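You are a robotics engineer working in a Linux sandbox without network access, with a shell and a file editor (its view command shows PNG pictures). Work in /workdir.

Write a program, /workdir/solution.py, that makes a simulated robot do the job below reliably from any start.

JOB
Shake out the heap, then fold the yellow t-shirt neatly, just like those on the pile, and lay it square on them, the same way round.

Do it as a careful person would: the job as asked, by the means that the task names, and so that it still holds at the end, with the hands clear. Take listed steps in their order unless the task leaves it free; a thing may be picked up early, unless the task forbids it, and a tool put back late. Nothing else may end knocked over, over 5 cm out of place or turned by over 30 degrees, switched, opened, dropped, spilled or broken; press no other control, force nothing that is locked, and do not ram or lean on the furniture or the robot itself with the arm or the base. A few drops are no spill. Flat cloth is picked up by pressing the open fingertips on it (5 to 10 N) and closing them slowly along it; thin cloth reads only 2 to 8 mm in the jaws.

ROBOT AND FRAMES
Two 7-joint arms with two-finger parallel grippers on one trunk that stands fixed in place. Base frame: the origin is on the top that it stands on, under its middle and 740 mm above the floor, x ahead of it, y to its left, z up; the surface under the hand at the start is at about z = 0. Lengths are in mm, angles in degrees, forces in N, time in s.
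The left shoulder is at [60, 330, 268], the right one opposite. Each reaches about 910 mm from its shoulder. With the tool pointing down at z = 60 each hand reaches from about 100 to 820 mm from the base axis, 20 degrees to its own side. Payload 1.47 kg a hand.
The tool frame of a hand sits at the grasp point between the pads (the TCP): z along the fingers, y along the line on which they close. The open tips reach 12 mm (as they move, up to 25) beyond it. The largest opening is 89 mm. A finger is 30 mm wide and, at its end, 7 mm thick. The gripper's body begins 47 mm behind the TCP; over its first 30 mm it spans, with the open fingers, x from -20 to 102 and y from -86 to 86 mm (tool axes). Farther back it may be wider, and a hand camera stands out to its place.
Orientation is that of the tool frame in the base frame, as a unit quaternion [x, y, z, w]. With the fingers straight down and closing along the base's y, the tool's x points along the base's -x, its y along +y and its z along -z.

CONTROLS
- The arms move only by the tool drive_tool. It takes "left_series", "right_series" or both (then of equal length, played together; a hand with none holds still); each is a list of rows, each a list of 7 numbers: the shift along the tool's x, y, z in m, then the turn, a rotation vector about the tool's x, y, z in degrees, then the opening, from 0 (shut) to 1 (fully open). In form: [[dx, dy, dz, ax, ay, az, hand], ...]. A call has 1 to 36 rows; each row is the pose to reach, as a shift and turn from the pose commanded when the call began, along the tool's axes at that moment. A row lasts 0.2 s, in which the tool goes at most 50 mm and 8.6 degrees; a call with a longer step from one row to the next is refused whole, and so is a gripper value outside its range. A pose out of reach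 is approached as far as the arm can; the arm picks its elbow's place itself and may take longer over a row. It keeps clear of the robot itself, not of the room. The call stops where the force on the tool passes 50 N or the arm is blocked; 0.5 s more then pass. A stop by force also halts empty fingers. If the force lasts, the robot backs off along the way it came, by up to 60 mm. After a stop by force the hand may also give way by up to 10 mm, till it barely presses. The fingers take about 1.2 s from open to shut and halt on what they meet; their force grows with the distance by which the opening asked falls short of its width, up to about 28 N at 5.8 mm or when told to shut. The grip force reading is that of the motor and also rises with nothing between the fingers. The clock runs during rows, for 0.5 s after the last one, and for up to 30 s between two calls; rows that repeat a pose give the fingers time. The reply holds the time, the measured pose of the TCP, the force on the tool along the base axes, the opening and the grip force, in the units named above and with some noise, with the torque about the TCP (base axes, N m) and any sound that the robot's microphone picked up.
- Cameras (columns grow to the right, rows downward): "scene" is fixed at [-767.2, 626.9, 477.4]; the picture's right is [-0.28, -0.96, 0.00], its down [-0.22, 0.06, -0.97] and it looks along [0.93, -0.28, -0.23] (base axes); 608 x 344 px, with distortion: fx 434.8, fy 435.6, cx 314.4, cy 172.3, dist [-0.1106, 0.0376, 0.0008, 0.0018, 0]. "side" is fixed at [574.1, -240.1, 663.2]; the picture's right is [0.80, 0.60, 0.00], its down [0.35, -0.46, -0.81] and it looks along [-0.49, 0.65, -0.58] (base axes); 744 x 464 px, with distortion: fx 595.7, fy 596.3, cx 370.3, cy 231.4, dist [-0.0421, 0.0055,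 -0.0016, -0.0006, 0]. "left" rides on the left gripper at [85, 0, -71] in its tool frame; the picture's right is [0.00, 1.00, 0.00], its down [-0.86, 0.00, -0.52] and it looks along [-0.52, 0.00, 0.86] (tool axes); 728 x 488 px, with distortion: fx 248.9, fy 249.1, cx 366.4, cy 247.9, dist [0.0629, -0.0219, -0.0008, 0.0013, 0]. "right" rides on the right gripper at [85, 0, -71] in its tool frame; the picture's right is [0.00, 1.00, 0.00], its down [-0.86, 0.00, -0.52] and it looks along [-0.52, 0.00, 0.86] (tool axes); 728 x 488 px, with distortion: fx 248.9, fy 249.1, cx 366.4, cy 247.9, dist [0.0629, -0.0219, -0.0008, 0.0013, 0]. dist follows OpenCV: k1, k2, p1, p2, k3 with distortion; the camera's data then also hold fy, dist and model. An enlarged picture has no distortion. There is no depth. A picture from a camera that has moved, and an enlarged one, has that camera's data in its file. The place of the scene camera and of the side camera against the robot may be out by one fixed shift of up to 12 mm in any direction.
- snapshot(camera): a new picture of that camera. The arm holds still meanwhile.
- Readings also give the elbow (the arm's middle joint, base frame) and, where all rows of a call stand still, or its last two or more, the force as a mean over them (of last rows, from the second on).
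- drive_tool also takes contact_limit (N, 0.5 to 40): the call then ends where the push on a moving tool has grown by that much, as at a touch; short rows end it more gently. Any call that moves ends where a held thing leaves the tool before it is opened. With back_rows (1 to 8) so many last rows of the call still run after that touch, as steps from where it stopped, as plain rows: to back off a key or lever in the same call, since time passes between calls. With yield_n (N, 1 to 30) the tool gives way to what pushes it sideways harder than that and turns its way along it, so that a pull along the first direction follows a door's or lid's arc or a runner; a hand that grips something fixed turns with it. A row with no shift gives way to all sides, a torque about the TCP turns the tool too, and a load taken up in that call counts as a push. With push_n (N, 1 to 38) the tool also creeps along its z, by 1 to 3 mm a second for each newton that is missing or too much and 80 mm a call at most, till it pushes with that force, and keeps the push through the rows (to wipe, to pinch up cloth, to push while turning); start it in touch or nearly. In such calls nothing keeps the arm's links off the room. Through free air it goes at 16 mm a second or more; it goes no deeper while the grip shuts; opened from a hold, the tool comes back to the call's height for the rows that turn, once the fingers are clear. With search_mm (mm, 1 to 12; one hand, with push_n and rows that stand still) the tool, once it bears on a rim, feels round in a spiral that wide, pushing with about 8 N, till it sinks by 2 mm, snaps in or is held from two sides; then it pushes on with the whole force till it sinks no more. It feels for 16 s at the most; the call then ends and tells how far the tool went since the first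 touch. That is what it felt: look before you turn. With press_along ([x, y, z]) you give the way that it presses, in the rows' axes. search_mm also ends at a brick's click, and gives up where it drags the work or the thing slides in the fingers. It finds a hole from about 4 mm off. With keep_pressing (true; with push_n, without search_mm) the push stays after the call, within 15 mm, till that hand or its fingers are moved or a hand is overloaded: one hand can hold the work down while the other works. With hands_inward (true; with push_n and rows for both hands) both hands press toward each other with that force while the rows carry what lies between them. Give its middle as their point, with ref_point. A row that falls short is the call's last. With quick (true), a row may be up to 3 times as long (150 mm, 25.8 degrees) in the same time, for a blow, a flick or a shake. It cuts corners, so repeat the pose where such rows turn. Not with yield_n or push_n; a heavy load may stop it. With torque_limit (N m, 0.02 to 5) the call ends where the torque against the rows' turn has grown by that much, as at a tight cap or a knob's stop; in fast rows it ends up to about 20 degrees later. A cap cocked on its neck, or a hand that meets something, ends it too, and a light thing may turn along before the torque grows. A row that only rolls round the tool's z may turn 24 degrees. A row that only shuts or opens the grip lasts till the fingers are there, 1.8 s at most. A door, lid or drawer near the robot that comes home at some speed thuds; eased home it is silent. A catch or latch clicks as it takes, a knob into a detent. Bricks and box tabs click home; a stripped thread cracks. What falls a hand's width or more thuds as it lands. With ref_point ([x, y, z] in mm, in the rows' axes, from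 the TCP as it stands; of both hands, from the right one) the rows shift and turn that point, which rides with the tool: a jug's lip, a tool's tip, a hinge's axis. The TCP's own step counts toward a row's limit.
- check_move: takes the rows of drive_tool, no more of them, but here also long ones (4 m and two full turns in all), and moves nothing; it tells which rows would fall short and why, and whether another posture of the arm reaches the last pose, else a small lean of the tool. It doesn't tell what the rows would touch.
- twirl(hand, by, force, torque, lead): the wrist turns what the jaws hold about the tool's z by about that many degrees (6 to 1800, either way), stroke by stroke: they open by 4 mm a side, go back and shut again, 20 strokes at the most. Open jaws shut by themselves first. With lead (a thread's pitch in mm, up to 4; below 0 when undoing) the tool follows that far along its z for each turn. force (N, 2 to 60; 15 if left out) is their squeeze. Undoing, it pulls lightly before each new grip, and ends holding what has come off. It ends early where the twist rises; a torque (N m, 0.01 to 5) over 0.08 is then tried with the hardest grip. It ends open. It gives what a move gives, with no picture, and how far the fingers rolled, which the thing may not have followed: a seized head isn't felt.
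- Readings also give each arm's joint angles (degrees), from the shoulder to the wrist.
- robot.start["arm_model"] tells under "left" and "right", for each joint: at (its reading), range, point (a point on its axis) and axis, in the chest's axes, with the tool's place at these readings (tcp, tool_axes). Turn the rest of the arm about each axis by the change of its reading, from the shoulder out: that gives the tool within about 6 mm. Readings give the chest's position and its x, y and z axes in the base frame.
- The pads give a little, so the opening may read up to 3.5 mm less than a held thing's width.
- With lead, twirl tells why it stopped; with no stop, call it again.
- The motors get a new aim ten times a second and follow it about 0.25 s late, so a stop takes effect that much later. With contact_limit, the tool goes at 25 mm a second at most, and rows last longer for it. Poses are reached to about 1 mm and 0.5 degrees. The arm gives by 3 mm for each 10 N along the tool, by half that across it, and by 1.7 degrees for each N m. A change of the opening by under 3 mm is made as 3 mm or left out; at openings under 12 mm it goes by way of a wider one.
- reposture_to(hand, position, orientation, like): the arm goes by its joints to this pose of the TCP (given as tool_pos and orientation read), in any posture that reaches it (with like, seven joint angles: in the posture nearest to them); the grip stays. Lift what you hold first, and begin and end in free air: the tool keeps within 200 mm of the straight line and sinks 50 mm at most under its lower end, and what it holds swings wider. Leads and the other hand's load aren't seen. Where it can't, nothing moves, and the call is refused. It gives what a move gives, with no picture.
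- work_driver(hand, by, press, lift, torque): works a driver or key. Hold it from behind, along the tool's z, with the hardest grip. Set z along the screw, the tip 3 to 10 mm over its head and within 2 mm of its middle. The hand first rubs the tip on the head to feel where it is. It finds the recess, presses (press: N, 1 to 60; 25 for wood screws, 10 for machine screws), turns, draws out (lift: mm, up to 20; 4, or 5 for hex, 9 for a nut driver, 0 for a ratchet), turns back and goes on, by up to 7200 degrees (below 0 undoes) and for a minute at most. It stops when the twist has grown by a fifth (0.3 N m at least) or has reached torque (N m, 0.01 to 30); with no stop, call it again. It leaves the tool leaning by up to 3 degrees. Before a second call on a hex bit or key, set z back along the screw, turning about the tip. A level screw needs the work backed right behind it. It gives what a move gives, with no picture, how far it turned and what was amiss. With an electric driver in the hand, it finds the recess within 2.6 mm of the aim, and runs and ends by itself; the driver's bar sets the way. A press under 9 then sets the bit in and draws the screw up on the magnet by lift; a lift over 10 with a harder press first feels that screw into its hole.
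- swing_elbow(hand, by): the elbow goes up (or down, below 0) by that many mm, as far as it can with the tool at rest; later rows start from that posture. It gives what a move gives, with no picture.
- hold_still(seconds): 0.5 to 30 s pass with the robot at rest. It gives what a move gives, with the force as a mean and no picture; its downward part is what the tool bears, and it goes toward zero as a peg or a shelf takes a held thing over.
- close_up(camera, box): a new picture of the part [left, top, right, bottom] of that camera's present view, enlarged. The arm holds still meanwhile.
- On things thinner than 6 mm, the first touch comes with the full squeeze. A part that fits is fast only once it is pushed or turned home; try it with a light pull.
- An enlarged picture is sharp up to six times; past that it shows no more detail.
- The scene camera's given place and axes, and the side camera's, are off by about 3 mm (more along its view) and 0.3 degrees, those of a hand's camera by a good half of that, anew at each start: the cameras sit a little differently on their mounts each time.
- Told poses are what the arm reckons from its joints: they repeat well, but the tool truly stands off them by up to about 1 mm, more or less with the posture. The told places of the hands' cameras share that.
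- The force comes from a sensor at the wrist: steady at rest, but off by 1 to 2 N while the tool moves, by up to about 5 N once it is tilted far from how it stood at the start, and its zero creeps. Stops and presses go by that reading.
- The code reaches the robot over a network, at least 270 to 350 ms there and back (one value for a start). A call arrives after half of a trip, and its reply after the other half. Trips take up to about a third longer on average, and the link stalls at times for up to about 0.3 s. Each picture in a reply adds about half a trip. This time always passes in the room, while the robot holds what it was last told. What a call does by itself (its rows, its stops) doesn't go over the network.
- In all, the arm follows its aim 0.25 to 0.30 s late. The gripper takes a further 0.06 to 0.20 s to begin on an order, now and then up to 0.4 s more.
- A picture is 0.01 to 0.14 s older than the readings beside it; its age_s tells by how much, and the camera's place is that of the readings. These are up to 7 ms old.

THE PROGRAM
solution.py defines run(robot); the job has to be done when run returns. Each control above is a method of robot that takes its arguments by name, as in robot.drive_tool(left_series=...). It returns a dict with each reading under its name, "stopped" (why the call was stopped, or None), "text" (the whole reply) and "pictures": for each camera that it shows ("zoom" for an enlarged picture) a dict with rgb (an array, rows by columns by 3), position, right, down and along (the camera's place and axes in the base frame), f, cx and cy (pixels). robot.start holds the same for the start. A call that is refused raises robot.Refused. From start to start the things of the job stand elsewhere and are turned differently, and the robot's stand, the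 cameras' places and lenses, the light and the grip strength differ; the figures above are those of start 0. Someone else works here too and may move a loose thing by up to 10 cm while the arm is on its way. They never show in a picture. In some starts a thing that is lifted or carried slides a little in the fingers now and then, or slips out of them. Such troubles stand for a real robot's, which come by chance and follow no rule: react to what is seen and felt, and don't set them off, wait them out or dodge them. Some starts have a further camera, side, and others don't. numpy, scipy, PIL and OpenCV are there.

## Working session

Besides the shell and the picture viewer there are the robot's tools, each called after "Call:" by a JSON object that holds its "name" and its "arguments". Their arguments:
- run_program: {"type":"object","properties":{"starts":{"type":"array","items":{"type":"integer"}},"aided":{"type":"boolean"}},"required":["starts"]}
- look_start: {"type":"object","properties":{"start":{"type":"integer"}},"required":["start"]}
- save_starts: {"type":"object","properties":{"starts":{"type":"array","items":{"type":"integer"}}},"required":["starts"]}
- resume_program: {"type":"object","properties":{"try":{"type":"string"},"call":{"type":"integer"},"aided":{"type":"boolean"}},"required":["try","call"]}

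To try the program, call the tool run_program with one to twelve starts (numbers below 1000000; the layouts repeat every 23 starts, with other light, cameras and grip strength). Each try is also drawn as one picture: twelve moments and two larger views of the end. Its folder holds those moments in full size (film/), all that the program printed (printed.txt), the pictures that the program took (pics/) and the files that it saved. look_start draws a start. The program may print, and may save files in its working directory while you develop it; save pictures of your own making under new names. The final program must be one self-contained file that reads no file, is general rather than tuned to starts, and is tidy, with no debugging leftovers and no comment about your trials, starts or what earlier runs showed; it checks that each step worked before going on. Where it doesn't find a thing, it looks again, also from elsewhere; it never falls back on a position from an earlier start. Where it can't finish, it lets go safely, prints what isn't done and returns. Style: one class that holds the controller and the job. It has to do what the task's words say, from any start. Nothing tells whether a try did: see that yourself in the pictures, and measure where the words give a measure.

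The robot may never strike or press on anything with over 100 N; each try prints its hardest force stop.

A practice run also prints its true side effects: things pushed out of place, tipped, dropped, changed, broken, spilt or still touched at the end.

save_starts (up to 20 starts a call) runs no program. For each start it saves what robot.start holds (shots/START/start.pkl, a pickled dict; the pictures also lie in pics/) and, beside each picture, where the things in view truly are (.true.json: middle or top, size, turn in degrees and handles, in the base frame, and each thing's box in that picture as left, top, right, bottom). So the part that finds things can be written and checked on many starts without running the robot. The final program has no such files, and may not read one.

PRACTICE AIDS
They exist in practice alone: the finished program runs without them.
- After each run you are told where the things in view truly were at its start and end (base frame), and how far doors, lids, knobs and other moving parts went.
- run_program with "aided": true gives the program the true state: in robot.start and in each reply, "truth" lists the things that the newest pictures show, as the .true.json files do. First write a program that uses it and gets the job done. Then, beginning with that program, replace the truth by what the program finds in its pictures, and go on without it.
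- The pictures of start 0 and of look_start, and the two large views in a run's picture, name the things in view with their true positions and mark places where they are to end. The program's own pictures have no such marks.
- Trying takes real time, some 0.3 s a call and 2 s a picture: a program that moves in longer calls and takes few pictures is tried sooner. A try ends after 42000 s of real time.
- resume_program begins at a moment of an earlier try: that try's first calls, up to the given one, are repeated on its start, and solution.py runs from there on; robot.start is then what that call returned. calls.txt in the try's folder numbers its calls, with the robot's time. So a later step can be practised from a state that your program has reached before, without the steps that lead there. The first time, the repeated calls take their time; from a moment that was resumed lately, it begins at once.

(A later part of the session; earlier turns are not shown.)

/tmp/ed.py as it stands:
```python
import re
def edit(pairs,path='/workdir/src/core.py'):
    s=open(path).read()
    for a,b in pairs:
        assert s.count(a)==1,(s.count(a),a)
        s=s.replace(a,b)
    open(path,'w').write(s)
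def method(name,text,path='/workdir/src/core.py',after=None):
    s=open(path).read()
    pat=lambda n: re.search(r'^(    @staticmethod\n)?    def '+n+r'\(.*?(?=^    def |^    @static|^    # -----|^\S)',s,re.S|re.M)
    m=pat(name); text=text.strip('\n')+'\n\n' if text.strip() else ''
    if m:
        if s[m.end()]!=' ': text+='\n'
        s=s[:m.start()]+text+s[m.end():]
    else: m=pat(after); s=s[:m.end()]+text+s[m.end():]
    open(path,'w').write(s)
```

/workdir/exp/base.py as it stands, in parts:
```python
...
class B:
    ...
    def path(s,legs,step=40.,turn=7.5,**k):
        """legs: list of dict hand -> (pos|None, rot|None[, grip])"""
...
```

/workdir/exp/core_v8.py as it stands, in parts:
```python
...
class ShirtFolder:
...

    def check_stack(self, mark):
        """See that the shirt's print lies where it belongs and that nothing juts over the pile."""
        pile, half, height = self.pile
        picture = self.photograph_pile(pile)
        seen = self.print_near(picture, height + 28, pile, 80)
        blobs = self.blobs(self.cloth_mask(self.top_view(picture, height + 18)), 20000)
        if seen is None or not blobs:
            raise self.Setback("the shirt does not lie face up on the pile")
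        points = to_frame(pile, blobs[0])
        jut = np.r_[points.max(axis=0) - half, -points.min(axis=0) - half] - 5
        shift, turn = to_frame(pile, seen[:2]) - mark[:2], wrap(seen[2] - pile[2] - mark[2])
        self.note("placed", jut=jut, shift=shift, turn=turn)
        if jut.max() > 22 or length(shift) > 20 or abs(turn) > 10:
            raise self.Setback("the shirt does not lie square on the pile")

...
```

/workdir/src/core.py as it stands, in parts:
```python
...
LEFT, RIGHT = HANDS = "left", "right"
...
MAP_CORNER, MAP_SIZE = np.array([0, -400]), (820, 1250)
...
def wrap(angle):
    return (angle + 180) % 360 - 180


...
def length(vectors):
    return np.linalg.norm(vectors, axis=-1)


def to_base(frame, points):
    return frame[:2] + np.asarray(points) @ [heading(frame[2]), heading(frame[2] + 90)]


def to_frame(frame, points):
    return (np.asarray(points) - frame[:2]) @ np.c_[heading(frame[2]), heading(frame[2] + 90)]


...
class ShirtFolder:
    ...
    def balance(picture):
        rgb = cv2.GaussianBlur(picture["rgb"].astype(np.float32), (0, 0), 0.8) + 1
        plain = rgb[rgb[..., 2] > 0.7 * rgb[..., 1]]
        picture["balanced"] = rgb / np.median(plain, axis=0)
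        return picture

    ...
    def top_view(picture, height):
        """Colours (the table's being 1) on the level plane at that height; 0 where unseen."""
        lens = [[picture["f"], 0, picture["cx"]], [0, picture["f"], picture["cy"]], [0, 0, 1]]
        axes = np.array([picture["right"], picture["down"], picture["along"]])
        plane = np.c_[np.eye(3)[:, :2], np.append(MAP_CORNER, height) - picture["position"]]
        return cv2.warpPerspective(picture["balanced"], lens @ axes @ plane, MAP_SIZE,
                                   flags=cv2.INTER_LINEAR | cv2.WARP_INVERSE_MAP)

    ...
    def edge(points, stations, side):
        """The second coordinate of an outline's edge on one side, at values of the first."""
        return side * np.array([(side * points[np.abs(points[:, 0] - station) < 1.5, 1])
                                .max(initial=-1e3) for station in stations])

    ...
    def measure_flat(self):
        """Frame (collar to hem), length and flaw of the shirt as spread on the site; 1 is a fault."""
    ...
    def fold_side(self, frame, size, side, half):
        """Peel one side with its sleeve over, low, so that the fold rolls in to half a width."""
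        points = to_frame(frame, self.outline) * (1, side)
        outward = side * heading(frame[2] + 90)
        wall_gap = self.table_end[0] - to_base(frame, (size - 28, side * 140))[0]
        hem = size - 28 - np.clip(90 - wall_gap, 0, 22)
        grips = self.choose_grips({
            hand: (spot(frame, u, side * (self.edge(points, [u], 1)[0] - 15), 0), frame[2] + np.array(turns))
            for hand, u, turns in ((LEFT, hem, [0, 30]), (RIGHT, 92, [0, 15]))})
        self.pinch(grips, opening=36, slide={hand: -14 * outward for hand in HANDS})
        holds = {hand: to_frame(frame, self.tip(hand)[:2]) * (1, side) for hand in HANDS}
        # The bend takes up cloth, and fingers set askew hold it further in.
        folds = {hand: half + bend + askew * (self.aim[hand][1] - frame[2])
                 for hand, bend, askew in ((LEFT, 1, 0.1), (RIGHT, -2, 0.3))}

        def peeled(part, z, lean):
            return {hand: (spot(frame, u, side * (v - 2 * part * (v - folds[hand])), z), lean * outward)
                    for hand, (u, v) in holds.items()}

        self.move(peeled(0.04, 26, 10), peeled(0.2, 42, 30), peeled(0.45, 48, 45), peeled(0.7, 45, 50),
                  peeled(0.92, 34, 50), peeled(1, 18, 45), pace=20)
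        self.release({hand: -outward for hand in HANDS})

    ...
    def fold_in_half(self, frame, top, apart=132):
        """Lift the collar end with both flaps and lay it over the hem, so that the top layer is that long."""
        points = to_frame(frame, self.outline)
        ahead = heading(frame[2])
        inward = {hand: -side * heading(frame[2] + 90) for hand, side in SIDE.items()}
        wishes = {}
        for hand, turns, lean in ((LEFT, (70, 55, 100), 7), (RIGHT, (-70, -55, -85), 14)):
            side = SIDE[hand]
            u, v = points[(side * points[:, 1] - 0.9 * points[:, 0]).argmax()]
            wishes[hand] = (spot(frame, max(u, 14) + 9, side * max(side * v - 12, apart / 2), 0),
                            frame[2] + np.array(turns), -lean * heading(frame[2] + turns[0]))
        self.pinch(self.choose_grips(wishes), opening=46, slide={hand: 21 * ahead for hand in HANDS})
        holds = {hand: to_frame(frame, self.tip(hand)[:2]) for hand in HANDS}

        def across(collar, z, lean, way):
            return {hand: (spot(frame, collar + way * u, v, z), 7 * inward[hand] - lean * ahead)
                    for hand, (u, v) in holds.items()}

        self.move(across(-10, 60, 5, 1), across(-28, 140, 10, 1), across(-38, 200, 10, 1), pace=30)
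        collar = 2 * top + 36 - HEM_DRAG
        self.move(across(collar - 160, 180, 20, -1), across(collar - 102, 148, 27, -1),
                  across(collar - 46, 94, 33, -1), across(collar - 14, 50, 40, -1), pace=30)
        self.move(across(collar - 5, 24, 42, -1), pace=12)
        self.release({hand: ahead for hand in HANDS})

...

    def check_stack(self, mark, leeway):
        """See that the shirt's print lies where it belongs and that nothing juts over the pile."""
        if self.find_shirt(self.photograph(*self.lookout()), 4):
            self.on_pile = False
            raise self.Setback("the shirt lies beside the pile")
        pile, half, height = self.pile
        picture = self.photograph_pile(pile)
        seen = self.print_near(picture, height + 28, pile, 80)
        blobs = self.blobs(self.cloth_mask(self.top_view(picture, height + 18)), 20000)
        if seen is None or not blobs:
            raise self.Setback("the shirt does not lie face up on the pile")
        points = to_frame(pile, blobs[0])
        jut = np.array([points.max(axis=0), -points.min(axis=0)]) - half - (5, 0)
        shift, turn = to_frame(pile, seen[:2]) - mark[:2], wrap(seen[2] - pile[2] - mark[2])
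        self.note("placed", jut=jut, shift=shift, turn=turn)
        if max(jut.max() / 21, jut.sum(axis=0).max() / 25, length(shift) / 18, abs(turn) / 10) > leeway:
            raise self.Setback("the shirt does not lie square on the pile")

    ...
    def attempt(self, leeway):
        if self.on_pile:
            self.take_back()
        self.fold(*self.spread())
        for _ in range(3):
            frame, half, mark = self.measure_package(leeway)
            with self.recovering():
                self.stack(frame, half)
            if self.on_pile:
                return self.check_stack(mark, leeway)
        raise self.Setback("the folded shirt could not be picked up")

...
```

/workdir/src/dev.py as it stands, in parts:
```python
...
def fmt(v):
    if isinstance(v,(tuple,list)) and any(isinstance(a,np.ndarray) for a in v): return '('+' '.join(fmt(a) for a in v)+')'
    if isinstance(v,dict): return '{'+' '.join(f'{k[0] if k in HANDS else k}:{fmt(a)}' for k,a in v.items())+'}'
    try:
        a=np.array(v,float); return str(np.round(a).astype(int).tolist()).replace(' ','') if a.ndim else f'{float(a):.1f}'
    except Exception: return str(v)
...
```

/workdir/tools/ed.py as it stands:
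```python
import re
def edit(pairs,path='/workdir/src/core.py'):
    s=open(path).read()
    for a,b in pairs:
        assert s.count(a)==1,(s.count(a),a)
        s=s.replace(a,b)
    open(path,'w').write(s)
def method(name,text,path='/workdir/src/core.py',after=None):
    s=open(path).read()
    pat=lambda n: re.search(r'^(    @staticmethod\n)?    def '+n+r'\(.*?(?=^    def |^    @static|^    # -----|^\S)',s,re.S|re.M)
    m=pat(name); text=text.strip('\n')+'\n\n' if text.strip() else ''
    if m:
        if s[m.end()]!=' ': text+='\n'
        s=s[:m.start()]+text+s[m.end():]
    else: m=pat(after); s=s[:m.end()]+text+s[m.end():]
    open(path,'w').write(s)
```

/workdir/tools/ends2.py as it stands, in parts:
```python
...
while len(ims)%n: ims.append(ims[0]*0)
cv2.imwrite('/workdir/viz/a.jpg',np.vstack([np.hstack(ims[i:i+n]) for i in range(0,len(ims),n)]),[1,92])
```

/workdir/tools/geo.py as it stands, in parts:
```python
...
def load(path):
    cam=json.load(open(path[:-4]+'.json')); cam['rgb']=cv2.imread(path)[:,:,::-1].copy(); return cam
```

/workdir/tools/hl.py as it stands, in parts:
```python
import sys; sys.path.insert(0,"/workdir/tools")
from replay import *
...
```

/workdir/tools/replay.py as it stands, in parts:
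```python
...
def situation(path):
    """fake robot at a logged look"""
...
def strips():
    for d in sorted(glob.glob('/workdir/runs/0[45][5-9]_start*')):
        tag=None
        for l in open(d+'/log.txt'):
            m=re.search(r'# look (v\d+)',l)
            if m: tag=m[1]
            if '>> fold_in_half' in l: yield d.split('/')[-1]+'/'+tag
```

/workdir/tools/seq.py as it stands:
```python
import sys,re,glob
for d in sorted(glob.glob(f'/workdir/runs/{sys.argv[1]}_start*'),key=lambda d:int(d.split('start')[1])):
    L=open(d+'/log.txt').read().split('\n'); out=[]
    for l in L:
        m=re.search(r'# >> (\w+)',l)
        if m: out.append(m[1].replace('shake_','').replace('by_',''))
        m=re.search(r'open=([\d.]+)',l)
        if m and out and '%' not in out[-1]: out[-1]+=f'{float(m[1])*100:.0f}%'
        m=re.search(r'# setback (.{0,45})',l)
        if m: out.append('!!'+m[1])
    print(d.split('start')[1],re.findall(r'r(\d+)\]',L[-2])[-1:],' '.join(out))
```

```bash
cd /workdir; cat > /tmp/e.py <<'E'
import sys; sys.path.insert(0,'/workdir/tools')
from ed import *
edit([("(RIGHT, (-70, -55, -85), 14))","(RIGHT, (-70, -55), 14))")])
E
python3 /tmp/e.py; python3 tools/seq.py 049 | cut -c1-420; for s in 230 232 233 237 238 240 242 243 244 245 247 249; do grep -B1 ">> fold_side" runs/049_start$s/log.txt | grep flat | sed "s/.*flat/$s/"; grep "# edges" runs/049_start$s/log.txt | sed 's/.*edges/    /'; done
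```

```text
230 ['6895'] heap corner pair pair hem fold_side fold_side pat fold_in_half stack pat
232 ['15655'] heap pair pair hem swing_round hem pair hem fold_side fold_side pat fold_in_half !!the shirt is not folded like those on the pil set_down corner corner pair pair corner pair corner pair pair hem fold_side fold_side pat fold_in_half !!the hands would meet  set_down
233 ['10466'] heap corner pair pair hem swing_round hem pair pair hem fold_side fold_side pat fold_in_half stack pat
237 ['11470'] heap corner pair pair hem pair hem pair hem swing_round hem fold_side fold_side pat fold_in_half stack pat
238 ['16110'] heap corner pair pair pair swing_round hem pair hem fold_side fold_side pat fold_in_half !!the hands would meet  set_down pair swing_round hem hem pair hem pair hem fold_side fold_side pat fold_in_half stack pat !!the shirt does not lie square on the pile  set_down take_back heap
240 ['16764'] heap corner pair pair pair hem fold_side fold_side !!a side did not fold in straight  set_down corner pair pair pair hem pair swing_round hem pair hem !!the cloth slipped from the right hand  set_down pair hem pair hem fold_side fold_side pat fold_in_half stack pat
242 ['9625'] heap !!the left hand cannot turn that far  set_down !!the left hand cannot turn that far  set_down !!the left hand cannot turn that far  set_down heap corner pair pair hem pair pair hem fold_side fold_side pat fold_in_half stack pat
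243 ['9203'] heap corner pair pair pair hem pair hem fold_side fold_side pat fold_in_half stack pat
244 ['15660'] heap pair !!stopped in row 1 (left hand): the held thing  set_down corner pair pair hem pair swing_round hem fold_side fold_side pat fold_in_half !!the shirt is not folded like those on the pil set_down corner pair hem swing_round hem pair hem pair pair swing_round
245 ['8913'] heap corner pair hem swing_round hem pair hem fold_side fold_side pat fold_in_half stack pat
247 ['16329'] heap corner pair hem swing_round hem pair hem !!no room for the right arm  set_down hem fold_side fold_side pat fold_in_half stack pat !!the shirt does not lie square on the pile  set_down take_back heap corner pair swing_round corner pair pair pair hem fold_side fold_side pat fold_in_half !!the hands would meet  set_down
249 ['15837'] heap corner pair pair pair pair hem swing_round !!a hand met something on its way down  set_down corner pair hem pair hem pair hem fold_side fold_side pat fold_in_half stack pat !!the shirt does not lie square on the pile  set_down take_back heap corner pair corner corner pair
230 frame=[218,283,8] length=418.2 size=0.1 hem=0.7 sides=0.4 neck=0.6 collar=0.1 skew=0.1 slope=0.1 sleeves=0.5 creases=0.6
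     side=-1.0 edge=[84,73,80,80,79,80,80,80,78,76,77,82,81,76]
     side=1.0 edge=[93,94,96,98,99,102,104,104,102,98,93,86,90,92]
232 frame=[203,143,14] length=423.6 size=0.3 hem=0.3 sides=0.3 neck=0.3 collar=0.2 skew=0.5 slope=0.4 sleeves=0.8 creases=0.7
232 frame=[204,175,9] length=422.7 size=0.3 hem=0.3 sides=0.1 neck=0.0 collar=0.2 skew=0.1 slope=0.3 sleeves=0.4 creases=0.5
     side=-1.0 edge=[81,79,79,81,83,83,85,86,86,86,86,84,82,79]
     side=1.0 edge=[84,84,84,84,85,87,88,88,88,88,87,84,87,91]
     side=-1.0 edge=[78,77,77,77,78,81,81,81,81,80,79,79,78,76]
     side=1.0 edge=[86,87,87,87,86,88,89,90,90,89,88,86,87,90]
233 frame=[196,23,14] length=426.7 size=0.5 hem=0.5 sides=0.5 neck=1.0 collar=0.2 skew=0.4 slope=0.4 sleeves=0.3 creases=0.4
     side=-1.0 edge=[84,84,83,82,84,85,86,86,87,87,87,87,86,83]
     side=1.0 edge=[76,78,78,78,78,78,80,83,85,87,87,87,87,90]
237 frame=[216,162,15] length=408.2 size=0.3 hem=0.1 sides=0.7 neck=0.2 collar=0.3 skew=0.2 slope=0.5 sleeves=1.0 creases=0.8
     side=-1.0 edge=[85,87,89,93,96,98,98,98,97,95,94,92,87,81]
     side=1.0 edge=[79,78,79,80,81,83,85,87,90,92,93,93,91,93]
238 frame=[206,134,16] length=424.0 size=0.4 hem=0.2 sides=0.3 neck=0.1 collar=0.3 skew=0.1 slope=0.2 sleeves=0.7 creases=0.4
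238 frame=[213,142,15] length=417.6 size=0.1 hem=0.0 sides=0.1 neck=0.3 collar=0.2 skew=0.5 slope=0.8 sleeves=0.7 creases=0.5
     side=-1.0 edge=[77,78,79,80,80,81,81,81,80,79,78,77,74,67]
     side=1.0 edge=[81,80,78,80,81,84,85,86,86,86,86,86,81,88]
     side=-1.0 edge=[72,73,76,77,77,79,80,82,82,82,80,77,75,71]
     side=1.0 edge=[92,92,96,99,98,98,95,93,92,90,88,86,89,89]
240 frame=[228,250,11] length=435.1 size=0.8 hem=0.0 sides=0.4 neck=0.4 collar=0.2 skew=0.2 slope=0.3 sleeves=0.3 creases=0.4
240 frame=[217,238,13] length=424.3 size=0.4 hem=0.2 sides=0.4 neck=0.4 collar=0.2 skew=0.4 slope=0.5 sleeves=0.4 creases=0.6
     side=-1.0 edge=[79,73,76,77,80,83,84,84,84,84,83,81,77,70]
     side=1.0 edge=[125,120,116,112,109,109,108,107,104,101,99,97,92,87]
     side=-1.0 edge=[80,81,82,83,83,83,85,86,87,87,87,86,84,80]
     side=1.0 edge=[82,85,86,87,88,89,90,91,91,92,92,91,91,91]
242 frame=[182,25,18] length=408.4 size=0.3 hem=0.0 sides=0.2 neck=0.0 collar=0.1 skew=0.1 slope=0.3 sleeves=-0.1 creases=0.5
     side=-1.0 edge=[77,79,77,77,77,79,79,78,78,77,76,74,72,70]
     side=1.0 edge=[72,74,77,77,79,82,85,87,87,88,88,88,90,95]
243 frame=[205,149,13] length=427.9 size=0.5 hem=0.2 sides=0.3 neck=0.2 collar=0.2 skew=0.3 slope=0.4 sleeves=0.8 creases=0.5
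     side=-1.0 edge=[81,82,84,85,86,87,88,89,89,89,88,87,84,81]
     side=1.0 edge=[79,81,82,82,83,84,85,86,87,88,89,90,90,91]
244 frame=[238,54,25] length=393.7 size=0.9 hem=0.2 sides=0.3 neck=0.3 collar=0.5 skew=0.3 slope=0.8 sleeves=1.1 creases=1.1
     side=-1.0 edge=[98,99,100,100,100,101,101,101,99,96,94,91,87,81]
     side=1.0 edge=[79,82,84,85,86,89,90,91,92,93,93,92,92,94]
245 frame=[186,32,15] length=426.2 size=0.4 hem=0.1 sides=0.3 neck=0.0 collar=0.3 skew=0.7 slope=0.6 sleeves=0.5 creases=0.5
     side=-1.0 edge=[80,83,85,86,87,89,91,92,92,91,90,89,87,82]
     side=1.0 edge=[86,86,83,83,83,84,84,85,87,87,87,87,87,84]
247 frame=[223,213,21] length=423.8 size=0.4 hem=0.3 sides=0.2 neck=0.3 collar=0.2 skew=0.5 slope=0.5 sleeves=0.8 creases=0.5
247 frame=[237,219,21] length=409.0 size=0.2 hem=0.1 sides=0.2 neck=0.3 collar=0.0 skew=0.1 slope=0.2 sleeves=0.6 creases=0.4
     side=-1.0 edge=[86,93,88,89,90,92,93,93,92,91,89,84,80,73]
     side=1.0 edge=[96,97,97,95,95,96,96,95,94,93,91,88,93,94]
     side=-1.0 edge=[82,83,83,84,85,85,86,87,86,85,82,78,73,67]
     side=1.0 edge=[82,85,85,86,87,90,92,92,93,93,93,92,90,90]
249 frame=[214,66,9] length=421.1 size=0.2 hem=0.2 sides=0.3 neck=0.6 collar=0.1 skew=0.2 slope=0.2 sleeves=0.9 creases=0.7
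     side=-1.0 edge=[82,80,82,82,82,84,85,87,89,91,91,90,89,87]
     side=1.0 edge=[105,101,102,102,100,97,96,96,96,93,88,86,86,85]
```

```bash
cd /workdir; cat > tools/sidereg.py <<'E'
import sys; sys.path.insert(0,"/workdir/tools")
from replay import *
rows=[];ims=[]
for d in sorted(glob.glob('/workdir/runs/04[789]_start*')):
    L=open(d+'/log.txt').read().split('\n'); look=None
    for i,l in enumerate(L):
        m=re.search(r'# look (v\d+)',l)
        if m: look=m[1]
        m=re.search(r'# flat frame=(\S+) length=(\S+)',l)
        if m: flat=look
        if '>> fold_side' in l: st=i; before=look
        m=re.search(r'# edges side=(\S+) edge=(\S+)',l)
        if m:
            side=int(float(m[1])); e=np.array(eval(m[2])); f,_=situation(d.split('/')[-1]+'/'+flat); fr,size,_=f.measure_flat()
            f,_=situation(d.split('/')[-1]+'/'+before)
            P=to_frame(fr,f.outline)*(1,side); prof=f.edge(P,[40,60,75,92,110,130,150,170,200],1)
            push=[x for x in L[st:i] if 'push_n' in x][-1]; mm=re.search(r' r(\[\S+\])t(\d+) F\d+ w([\d.]+)',push)
            hold=to_frame(fr,np.array(eval(mm[1]))[:2])*(1,side)
            err=e[:4].mean()-(f.pile[1][1]-1)
            U,V=np.meshgrid(np.arange(230,-20,-1),np.arange(240,20,-1),indexing='ij'); p=pickle.load(open(f'{d}/{before}_look.pkl','rb')); v=f.top_view(f.balance(p),4)
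            q=(to_base(fr,np.dstack([U,side*V]))-MAP_CORNER).astype(np.float32); im=np.ascontiguousarray(np.clip(cv2.remap(v,q[...,0],q[...,1],1)*200,0,255).astype(np.uint8)[...,::-1])
            cv2.circle(im,(int(240-hold[1]),int(230-hold[0])),3,(255,0,255),-1); cv2.putText(im,f"{d.split('start')[1]} {'L' if side>0 else 'R'} {err:+.0f} w{mm[3]}",(2,16),0,0.6,(0,0,200),2)
            rows.append((err,d[14:],side,fmt(prof),fmt(hold),mm[2],mm[3],round(e[5:9].mean()-(f.pile[1][1]-1)),round(e[-3:].mean()-(f.pile[1][1]-1)),cv2.resize(im,(176,200),interpolation=cv2.INTER_AREA)))
rows.sort(key=lambda r:r[0])
for r in rows: print(f'{r[0]:+.0f}',*r[1:-1])
ims=[r[-1] for r in rows]
while len(ims)%10: ims.append(ims[0]*0)
cv2.imwrite('/workdir/viz/a.jpg',np.vstack([np.hstack(ims[i:i+10]) for i in range(0,len(ims),10)]),[1,92])
E
python3 tools/sidereg.py | sed 's/_start/ /'
```

```text
-20 048 130 1 [119,164,180,193,191,187,183,172,161] [92,166] 0 2.8 -11 -9
-15 048 131 -1 [156,178,190,196,196,196,194,173,159] [92,167] 0 5.3 -10 -10
-14 048 133 1 [130,170,181,183,189,188,185,183,159] [91,145] 0 4.8 -4 2
-13 049 238 -1 [134,166,173,182,189,192,180,162,153] [91,151] 11 4.4 -7 -14
-13 049 242 1 [132,176,188,191,200,209,196,186,158] [93,162] 0 4.9 -3 3
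-12 049 240 -1 [138,171,181,186,189,194,193,191,150] [91,156] 11 5.7 -5 -12
-11 049 233 1 [129,156,165,224,221,214,209,205,163] [92,190] 1 4.8 -7 -1
-11 049 242 -1 [151,181,198,201,206,209,212,205,160] [89,172] 0 5.9 -10 -16
-11 049 232 -1 [135,177,191,190,194,195,192,191,161] [89,160] 1 6.1 -7 -10
-11 048 136 1 [133,173,176,176,173,169,165,160,159] [93,147] 0 4.0 -1 -2
-10 048 135 1 [128,169,185,192,191,188,168,161,156] [93,163] 0 5.1 -4 -1
-10 048 130 1 [132,171,184,199,209,214,191,168,158] [93,171] 0 4.0 -5 -5
-10 048 121 -1 [136,177,192,196,195,202,208,211,162] [90,165] 11 4.7 -1 -9
-10 048 131 1 [131,176,177,176,174,169,162,158,158] [91,133] 0 6.5 -2 2
-9 049 238 -1 [139,168,170,179,184,180,182,183,155] [91,147] 12 4.8 -7 -15
-9 049 230 -1 [156,163,167,178,183,196,193,156,151] [90,146] 0 6.4 -9 -9
-9 049 237 1 [125,154,170,176,173,172,170,166,155] [93,148] 0 4.5 -2 5
-8 048 116 -1 [148,180,184,183,184,185,188,192,157] [90,155] 11 4.4 -2 -7
-8 049 238 1 [135,169,177,184,193,206,209,202,154] [94,155] 0 4.8 -3 -3
-8 049 232 -1 [135,170,175,180,179,181,175,173,148] [89,152] 0 4.0 -3 -6
-7 048 136 -1 [139,176,186,191,198,207,205,201,160] [92,161] 0 3.6 -4 -5
-7 048 123 -1 [137,172,189,200,198,197,196,176,147] [90,171] 18 4.0 -5 -10
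-7 049 243 1 [128,166,188,197,211,213,206,200,155] [94,169] 0 4.0 -3 2
-7 049 240 -1 [150,183,188,189,190,191,193,177,156] [90,159] 11 4.4 -3 -5
-7 049 249 -1 [141,177,186,193,199,198,196,190,156] [90,163] 5 5.7 -2 0
-6 049 244 1 [113,138,160,171,197,210,202,196,157] [94,143] 0 3.2 2 4
-6 049 247 -1 [149,179,183,188,184,175,167,157,148] [90,160] 25 4.0 -3 -16
-6 048 132 1 [128,177,189,196,196,195,194,194,160] [97,152] 21 4.8 -1 -1
-5 049 233 -1 [151,184,188,192,196,191,185,182,152] [90,163] 1 5.6 -3 -3
-5 049 243 -1 [167,176,182,182,178,172,168,156,153] [89,153] 1 4.0 0 -4
-5 049 245 -1 [161,180,183,192,190,188,188,179,156] [93,162] 1 4.0 2 -3
-4 048 133 -1 [148,177,195,204,199,185,190,178,161] [89,176] 11 4.4 -3 -3
-4 049 247 1 [131,175,197,208,202,191,178,162,157] [100,164] 16 3.3 3 2
-4 048 132 -1 [140,173,178,178,181,187,179,170,156] [90,149] 0 4.8 -3 -8
-4 049 232 1 [130,174,182,188,188,182,181,176,157] [93,159] 0 4.0 0 -1
-4 049 245 1 [123,167,190,187,185,178,170,159,154] [93,160] 0 5.3 -4 -3
-3 049 240 1 [130,171,190,197,199,204,208,204,157] [97,170] 21 2.7 2 3
-2 048 130 -1 [140,179,189,196,198,200,204,201,160] [92,166] 0 4.4 4 2
-1 049 232 1 [136,175,184,188,201,197,190,186,160] [96,158] 7 4.0 1 0
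-1 048 121 1 [140,177,191,194,195,194,188,177,158] [96,167] 25 2.3 4 4
-0 048 130 -1 [138,173,185,187,190,186,181,173,152] [89,158] 0 4.0 2 -4
+0 049 247 -1 [148,176,178,180,179,174,168,160,150] [92,150] 18 5.6 4 -10
+1 049 237 -1 [138,167,183,200,209,177,177,156,154] [90,169] 11 4.5 10 -1
+1 048 123 1 [129,159,173,200,221,229,215,205,152] [93,171] 0 3.6 4 -5
+5 048 135 -1 [149,177,179,176,173,167,161,154,155] [90,147] 0 4.0 3 -8
+7 049 230 1 [141,173,191,192,191,191,192,178,159] [98,147] 27 4.4 14 1
+7 049 238 1 [110,143,168,182,185,177,173,159,149] [92,154] 0 4.4 7 0
+7 049 247 1 [123,162,181,212,224,221,213,202,152] [95,182] 20 2.6 6 3
+9 048 116 1 [145,179,177,174,171,167,162,153,154] [97,148] 21 4.0 8 1
+11 049 244 -1 [135,173,168,165,162,158,153,146,146] [89,137] 25 3.2 12 -2
+14 049 249 1 [123,127,170,176,172,168,164,160,144] [92,148] 0 4.2 8 -3
+30 049 240 1 [130,170,187,210,203,195,185,174,161] [95,169] 27 3.6 19 4
```

View /workdir/viz/a.jpg

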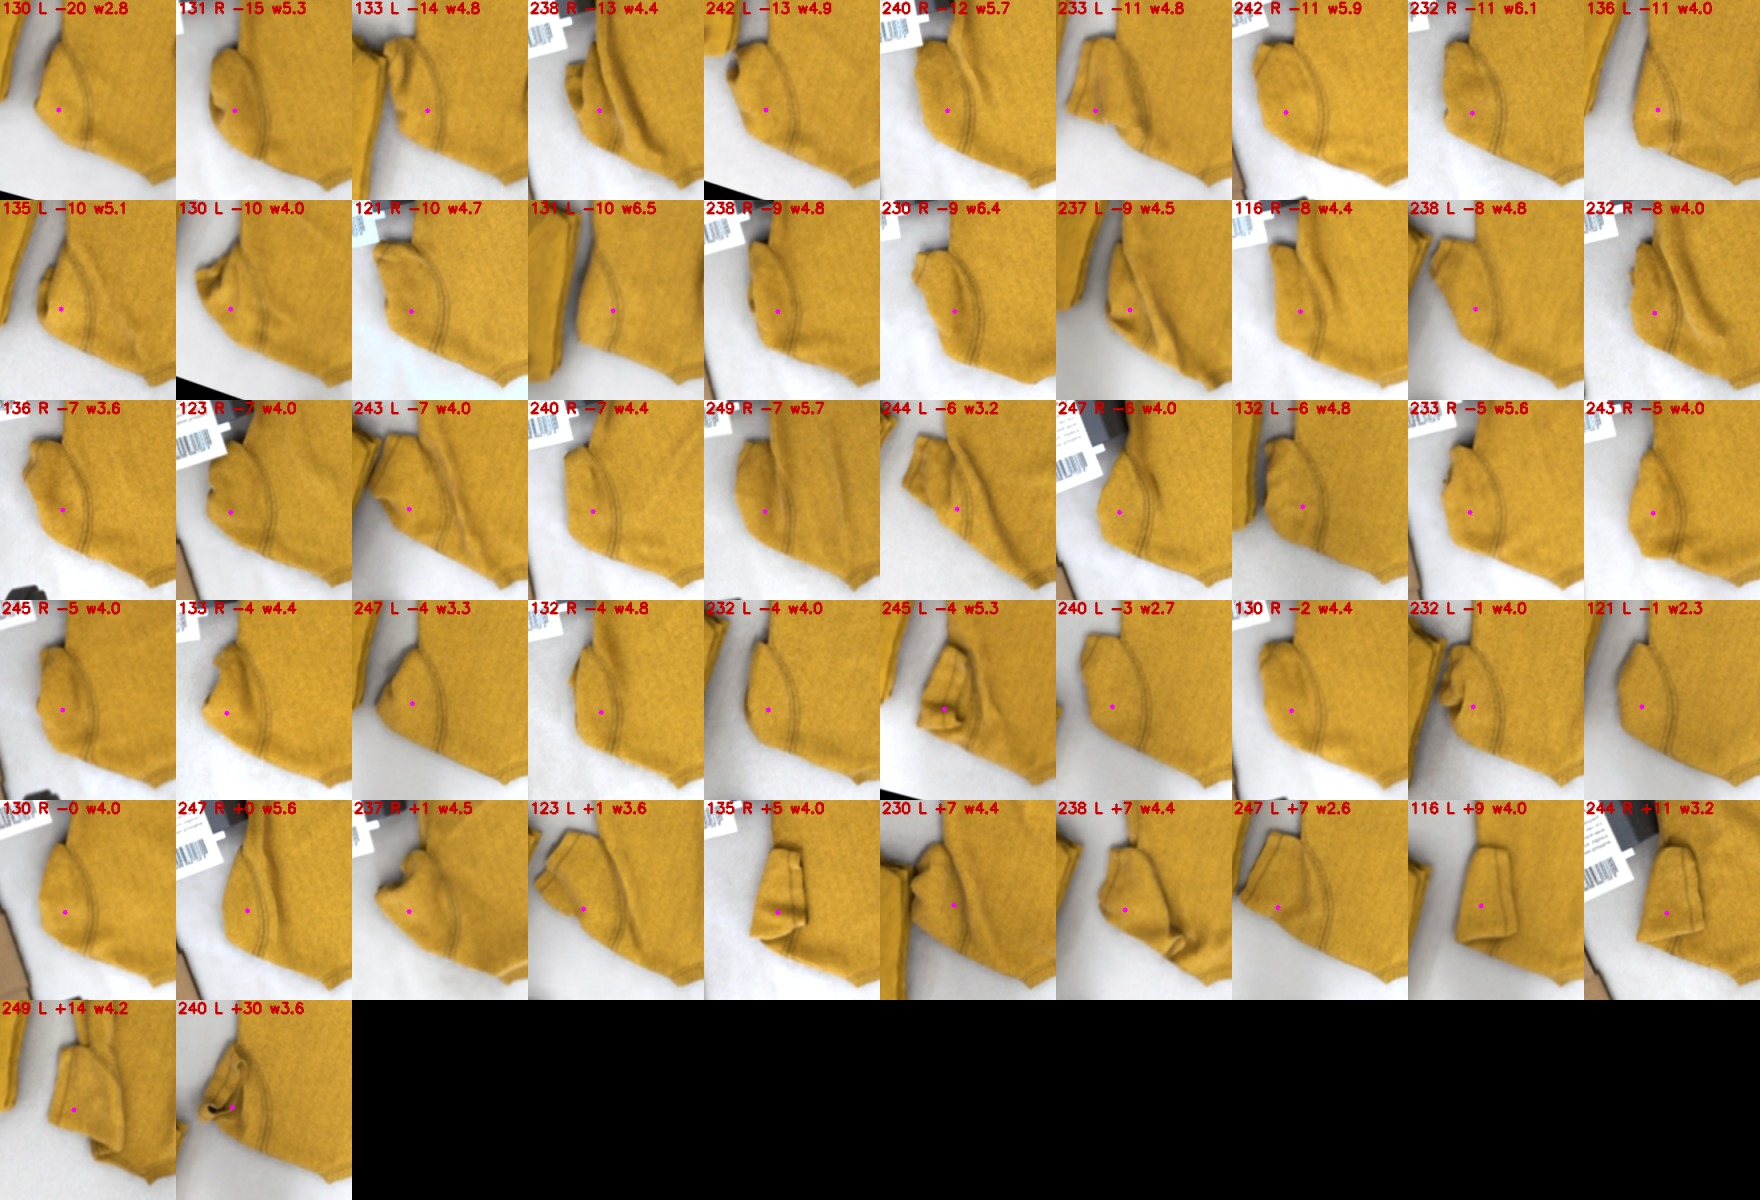

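```bash
cd /workdir; cat > /tmp/e.py <<'E'
import sys; sys.path.insert(0,'/workdir/tools')
from ed import *
edit([
("""        # The bend takes up cloth, and fingers set askew hold it further in.
        folds = {hand: half + bend + askew * (self.aim[hand][1] - frame[2])
                 for hand, bend, askew in ((LEFT, 1, 0.1), (RIGHT, -2, 0.3))}
""","""        # The bend takes up cloth, and fingers set askew do not hold it at their middle.
        askew = {hand: self.aim[hand][1] - frame[2] for hand in HANDS}
        folds = {LEFT: half + 1 - 2 * side + askew[LEFT] / 10,
                 RIGHT: half - 2 - side * askew[RIGHT] / 4}
"""),
("def check_stack(self, mark, leeway):","def check_stack(self, mark):"),
("wrap(seen[2] - pile[2] - mark[2])","wrap(seen[2] - pile[2])"),
("""        if max(jut.max() / 21, jut.sum(axis=0).max() / 25, length(shift) / 18, abs(turn) / 10) > leeway:
""","""        if jut.max() > 19 or jut.sum(axis=0).max() > 26 or length(shift) > 18 or abs(turn) > 10:
"""),
("return self.check_stack(mark, leeway)","return self.check_stack(mark)"),
])
E
python3 /tmp/e.py; awk 'length>100{print FILENAME":"NR": "$0}' src/core.py | cut -d: -f2-; python3 -m pyflakes src/core.py 2>&1 | head -3
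```

```text
178:         lack = np.maximum(8 - gaps, 0).sum(axis=1) + 3 * np.maximum(4 - gaps[:, :HAND_PARTS], 0).max(axis=1)
184:             lack += (np.maximum(ARM_MARGINS, ARM_MARGINS[:-4, None]) - apart).max(axis=(1, 2)).clip(0)
191:         lack = self.lack(hand, tip, tool_rotation(leans, camera), other, PINCH_OPENING if level else None)
335:         """A place at that height, as far ahead of the point as keeps the elbow from swinging wide."""
342:         return {hand: self.out_front(hand, point[:2] + shift, height) for hand, point in points.items()}
371:         """Goals for wishes {hand: (point, camera headings[, lean])} that leave the hands at ease."""
381:             best = np.argmin([cost + abs(goal[2] - cameras[0]) / 8 for cost, goal in zip(costs, goals)])
444:         """Press lumps flat with the left fingertips at points (u, v), as deep as felt at the first."""
445:         goals = [{LEFT: self.goal(LEFT, spot(frame, u, v, height), camera=frame[2])} for u, v in points]
453:         self.glide([self.raised(stop, floor + up) for stop in stops for up in (36, 0, 0, 36, 36)][3:])
474:         start, end = (np.r_[(left + right)[:2] / 2, ridge_heading(left, right), length(left - right) / 2]
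478:         start[0] += np.clip(room, 0, self.out_front(LEFT, self.tip(LEFT), 0)[0] - self.tip(LEFT)[0]) / 2
493:             self.move({hand: (self.free_air({hand: self.tip(hand)}, max(self.tip(hand)[2], 190))[hand],)})
520:             self.move(self.lifted(150), {RIGHT: (spot(self.site, 60, -180, 480), (0, 0), self.site[2])})
525:             self.move(self.lifted(150), {carrier: (spot(self.site, 10, aside - 110, 500), (0, 0), self.site[2])})
696:         pictures = self.photograph(max(frame[0] + 60, 340), frame[1] - 250), self.photograph_pile(frame)
726:         """The frame, from collar to hem, in which the spread shirt and the hands have the most room."""
759:             self.glide([{LEFT: (np.array([400.0, 260, 370]), tool_rotation((0, 0), 135), FULL_OPENING)}])
840:             chance = (np.interp(stitching[hemmed[10:20]].max(), (0.02, 0.07, 0.17, 0.25), (0, 1, 1, 0.3))
841:                       * np.interp(np.degrees(np.arccos(ways[0] @ ways[1])), (45, 78, 108, 150), (0, 1, 1, 0))
842:                       * np.interp(bent, (0.8, 3), (1, 0.2)) * np.interp(rough, (0.015, 0.04), (1, 0.3)))
844:             corners.append(SimpleNamespace(index=index, point=point, grip=grip, chance=chance, held=False))
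857:         """Log odds that the outline from one corner on to another is the hem; whether it is face up."""
863:         frame = np.append((first.point + second.point) / 2, bearing(second.point - first.point) + 90)
879:         """Frame (collar to hem), length and flaw of the shirt as spread on the site; 1 is a fault."""
925:         """The hem's corners {hand: corner} if they show, and whether the shirt will land on its face."""
926:         rated = [(*self.hem_odds(stitching, *ends), ends) for ends in itertools.permutations(corners, 2)]
927:         odds, face_up, ends = max(rated, key=lambda rating: rating[0], default=(-np.inf, False, None))
933:         return next(((pair, pair is pairs[0]) for pair in pairs if self.pair_effort(pair) < 110), None)
969:         return {hand: SimpleNamespace(point=grip[:2], grip=grip, chance=0.0) for hand, grip in grips.items()}
976:         """Pinch two corners; return the cameras' headings for when the ridge has turned that way."""
1007:         self.move({LEFT: (spot(self.site, -30, -160, 510),)}, {LEFT: (spot(self.site, 90, -50, 410),)},
1019:             return {hand: (spot(self.site, u, v, z), (0, 0), cameras[hand]) for hand, v in sides.items()}
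1031:         """Hang the shirt from the hem's corners, shake it and lay it flat on the site, collar first."""
1049:         """Hang the face-up shirt from the hem's corners, turn it and lay it crosswise on its face."""
1067:         """Shake the shirt in the way that suits how it lies after the shakes done; name that way."""
1122:             hand: (spot(frame, u, side * (self.edge(points, [u], 1)[0] - 15), 0), frame[2] + np.array(turns))
1132:             return {hand: (spot(frame, u, side * (v - 2 * part * (v - folds[hand])), z), lean * outward)
1135:         self.move(peeled(0.04, 26, 10), peeled(0.2, 42, 30), peeled(0.45, 48, 45), peeled(0.7, 45, 50),
1158:         """Lift the collar end with both flaps and lay it over the hem, so that the top layer is that long."""
1168:         self.pinch(self.choose_grips(wishes), opening=46, slide={hand: 21 * ahead for hand in HANDS})
1189:         self.pat(strip, [(u, v) for v, way in ((-55, 1), (0, -1), (55, 1)) for u in (165, 130, 95)[::way]]
1200:         """Frame and half sizes of a folded shirt by the run of its sides, and how far anything juts."""
1204:             along, across = np.linspace(-0.75, 0.55, 12) * half[0], np.linspace(-0.6, 0.6, 9) * half[1]
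1215:         """Frame (fold to collar) and half sizes of the folded shirt, and its print in that frame."""
python3.13: No module named pyflakes
```

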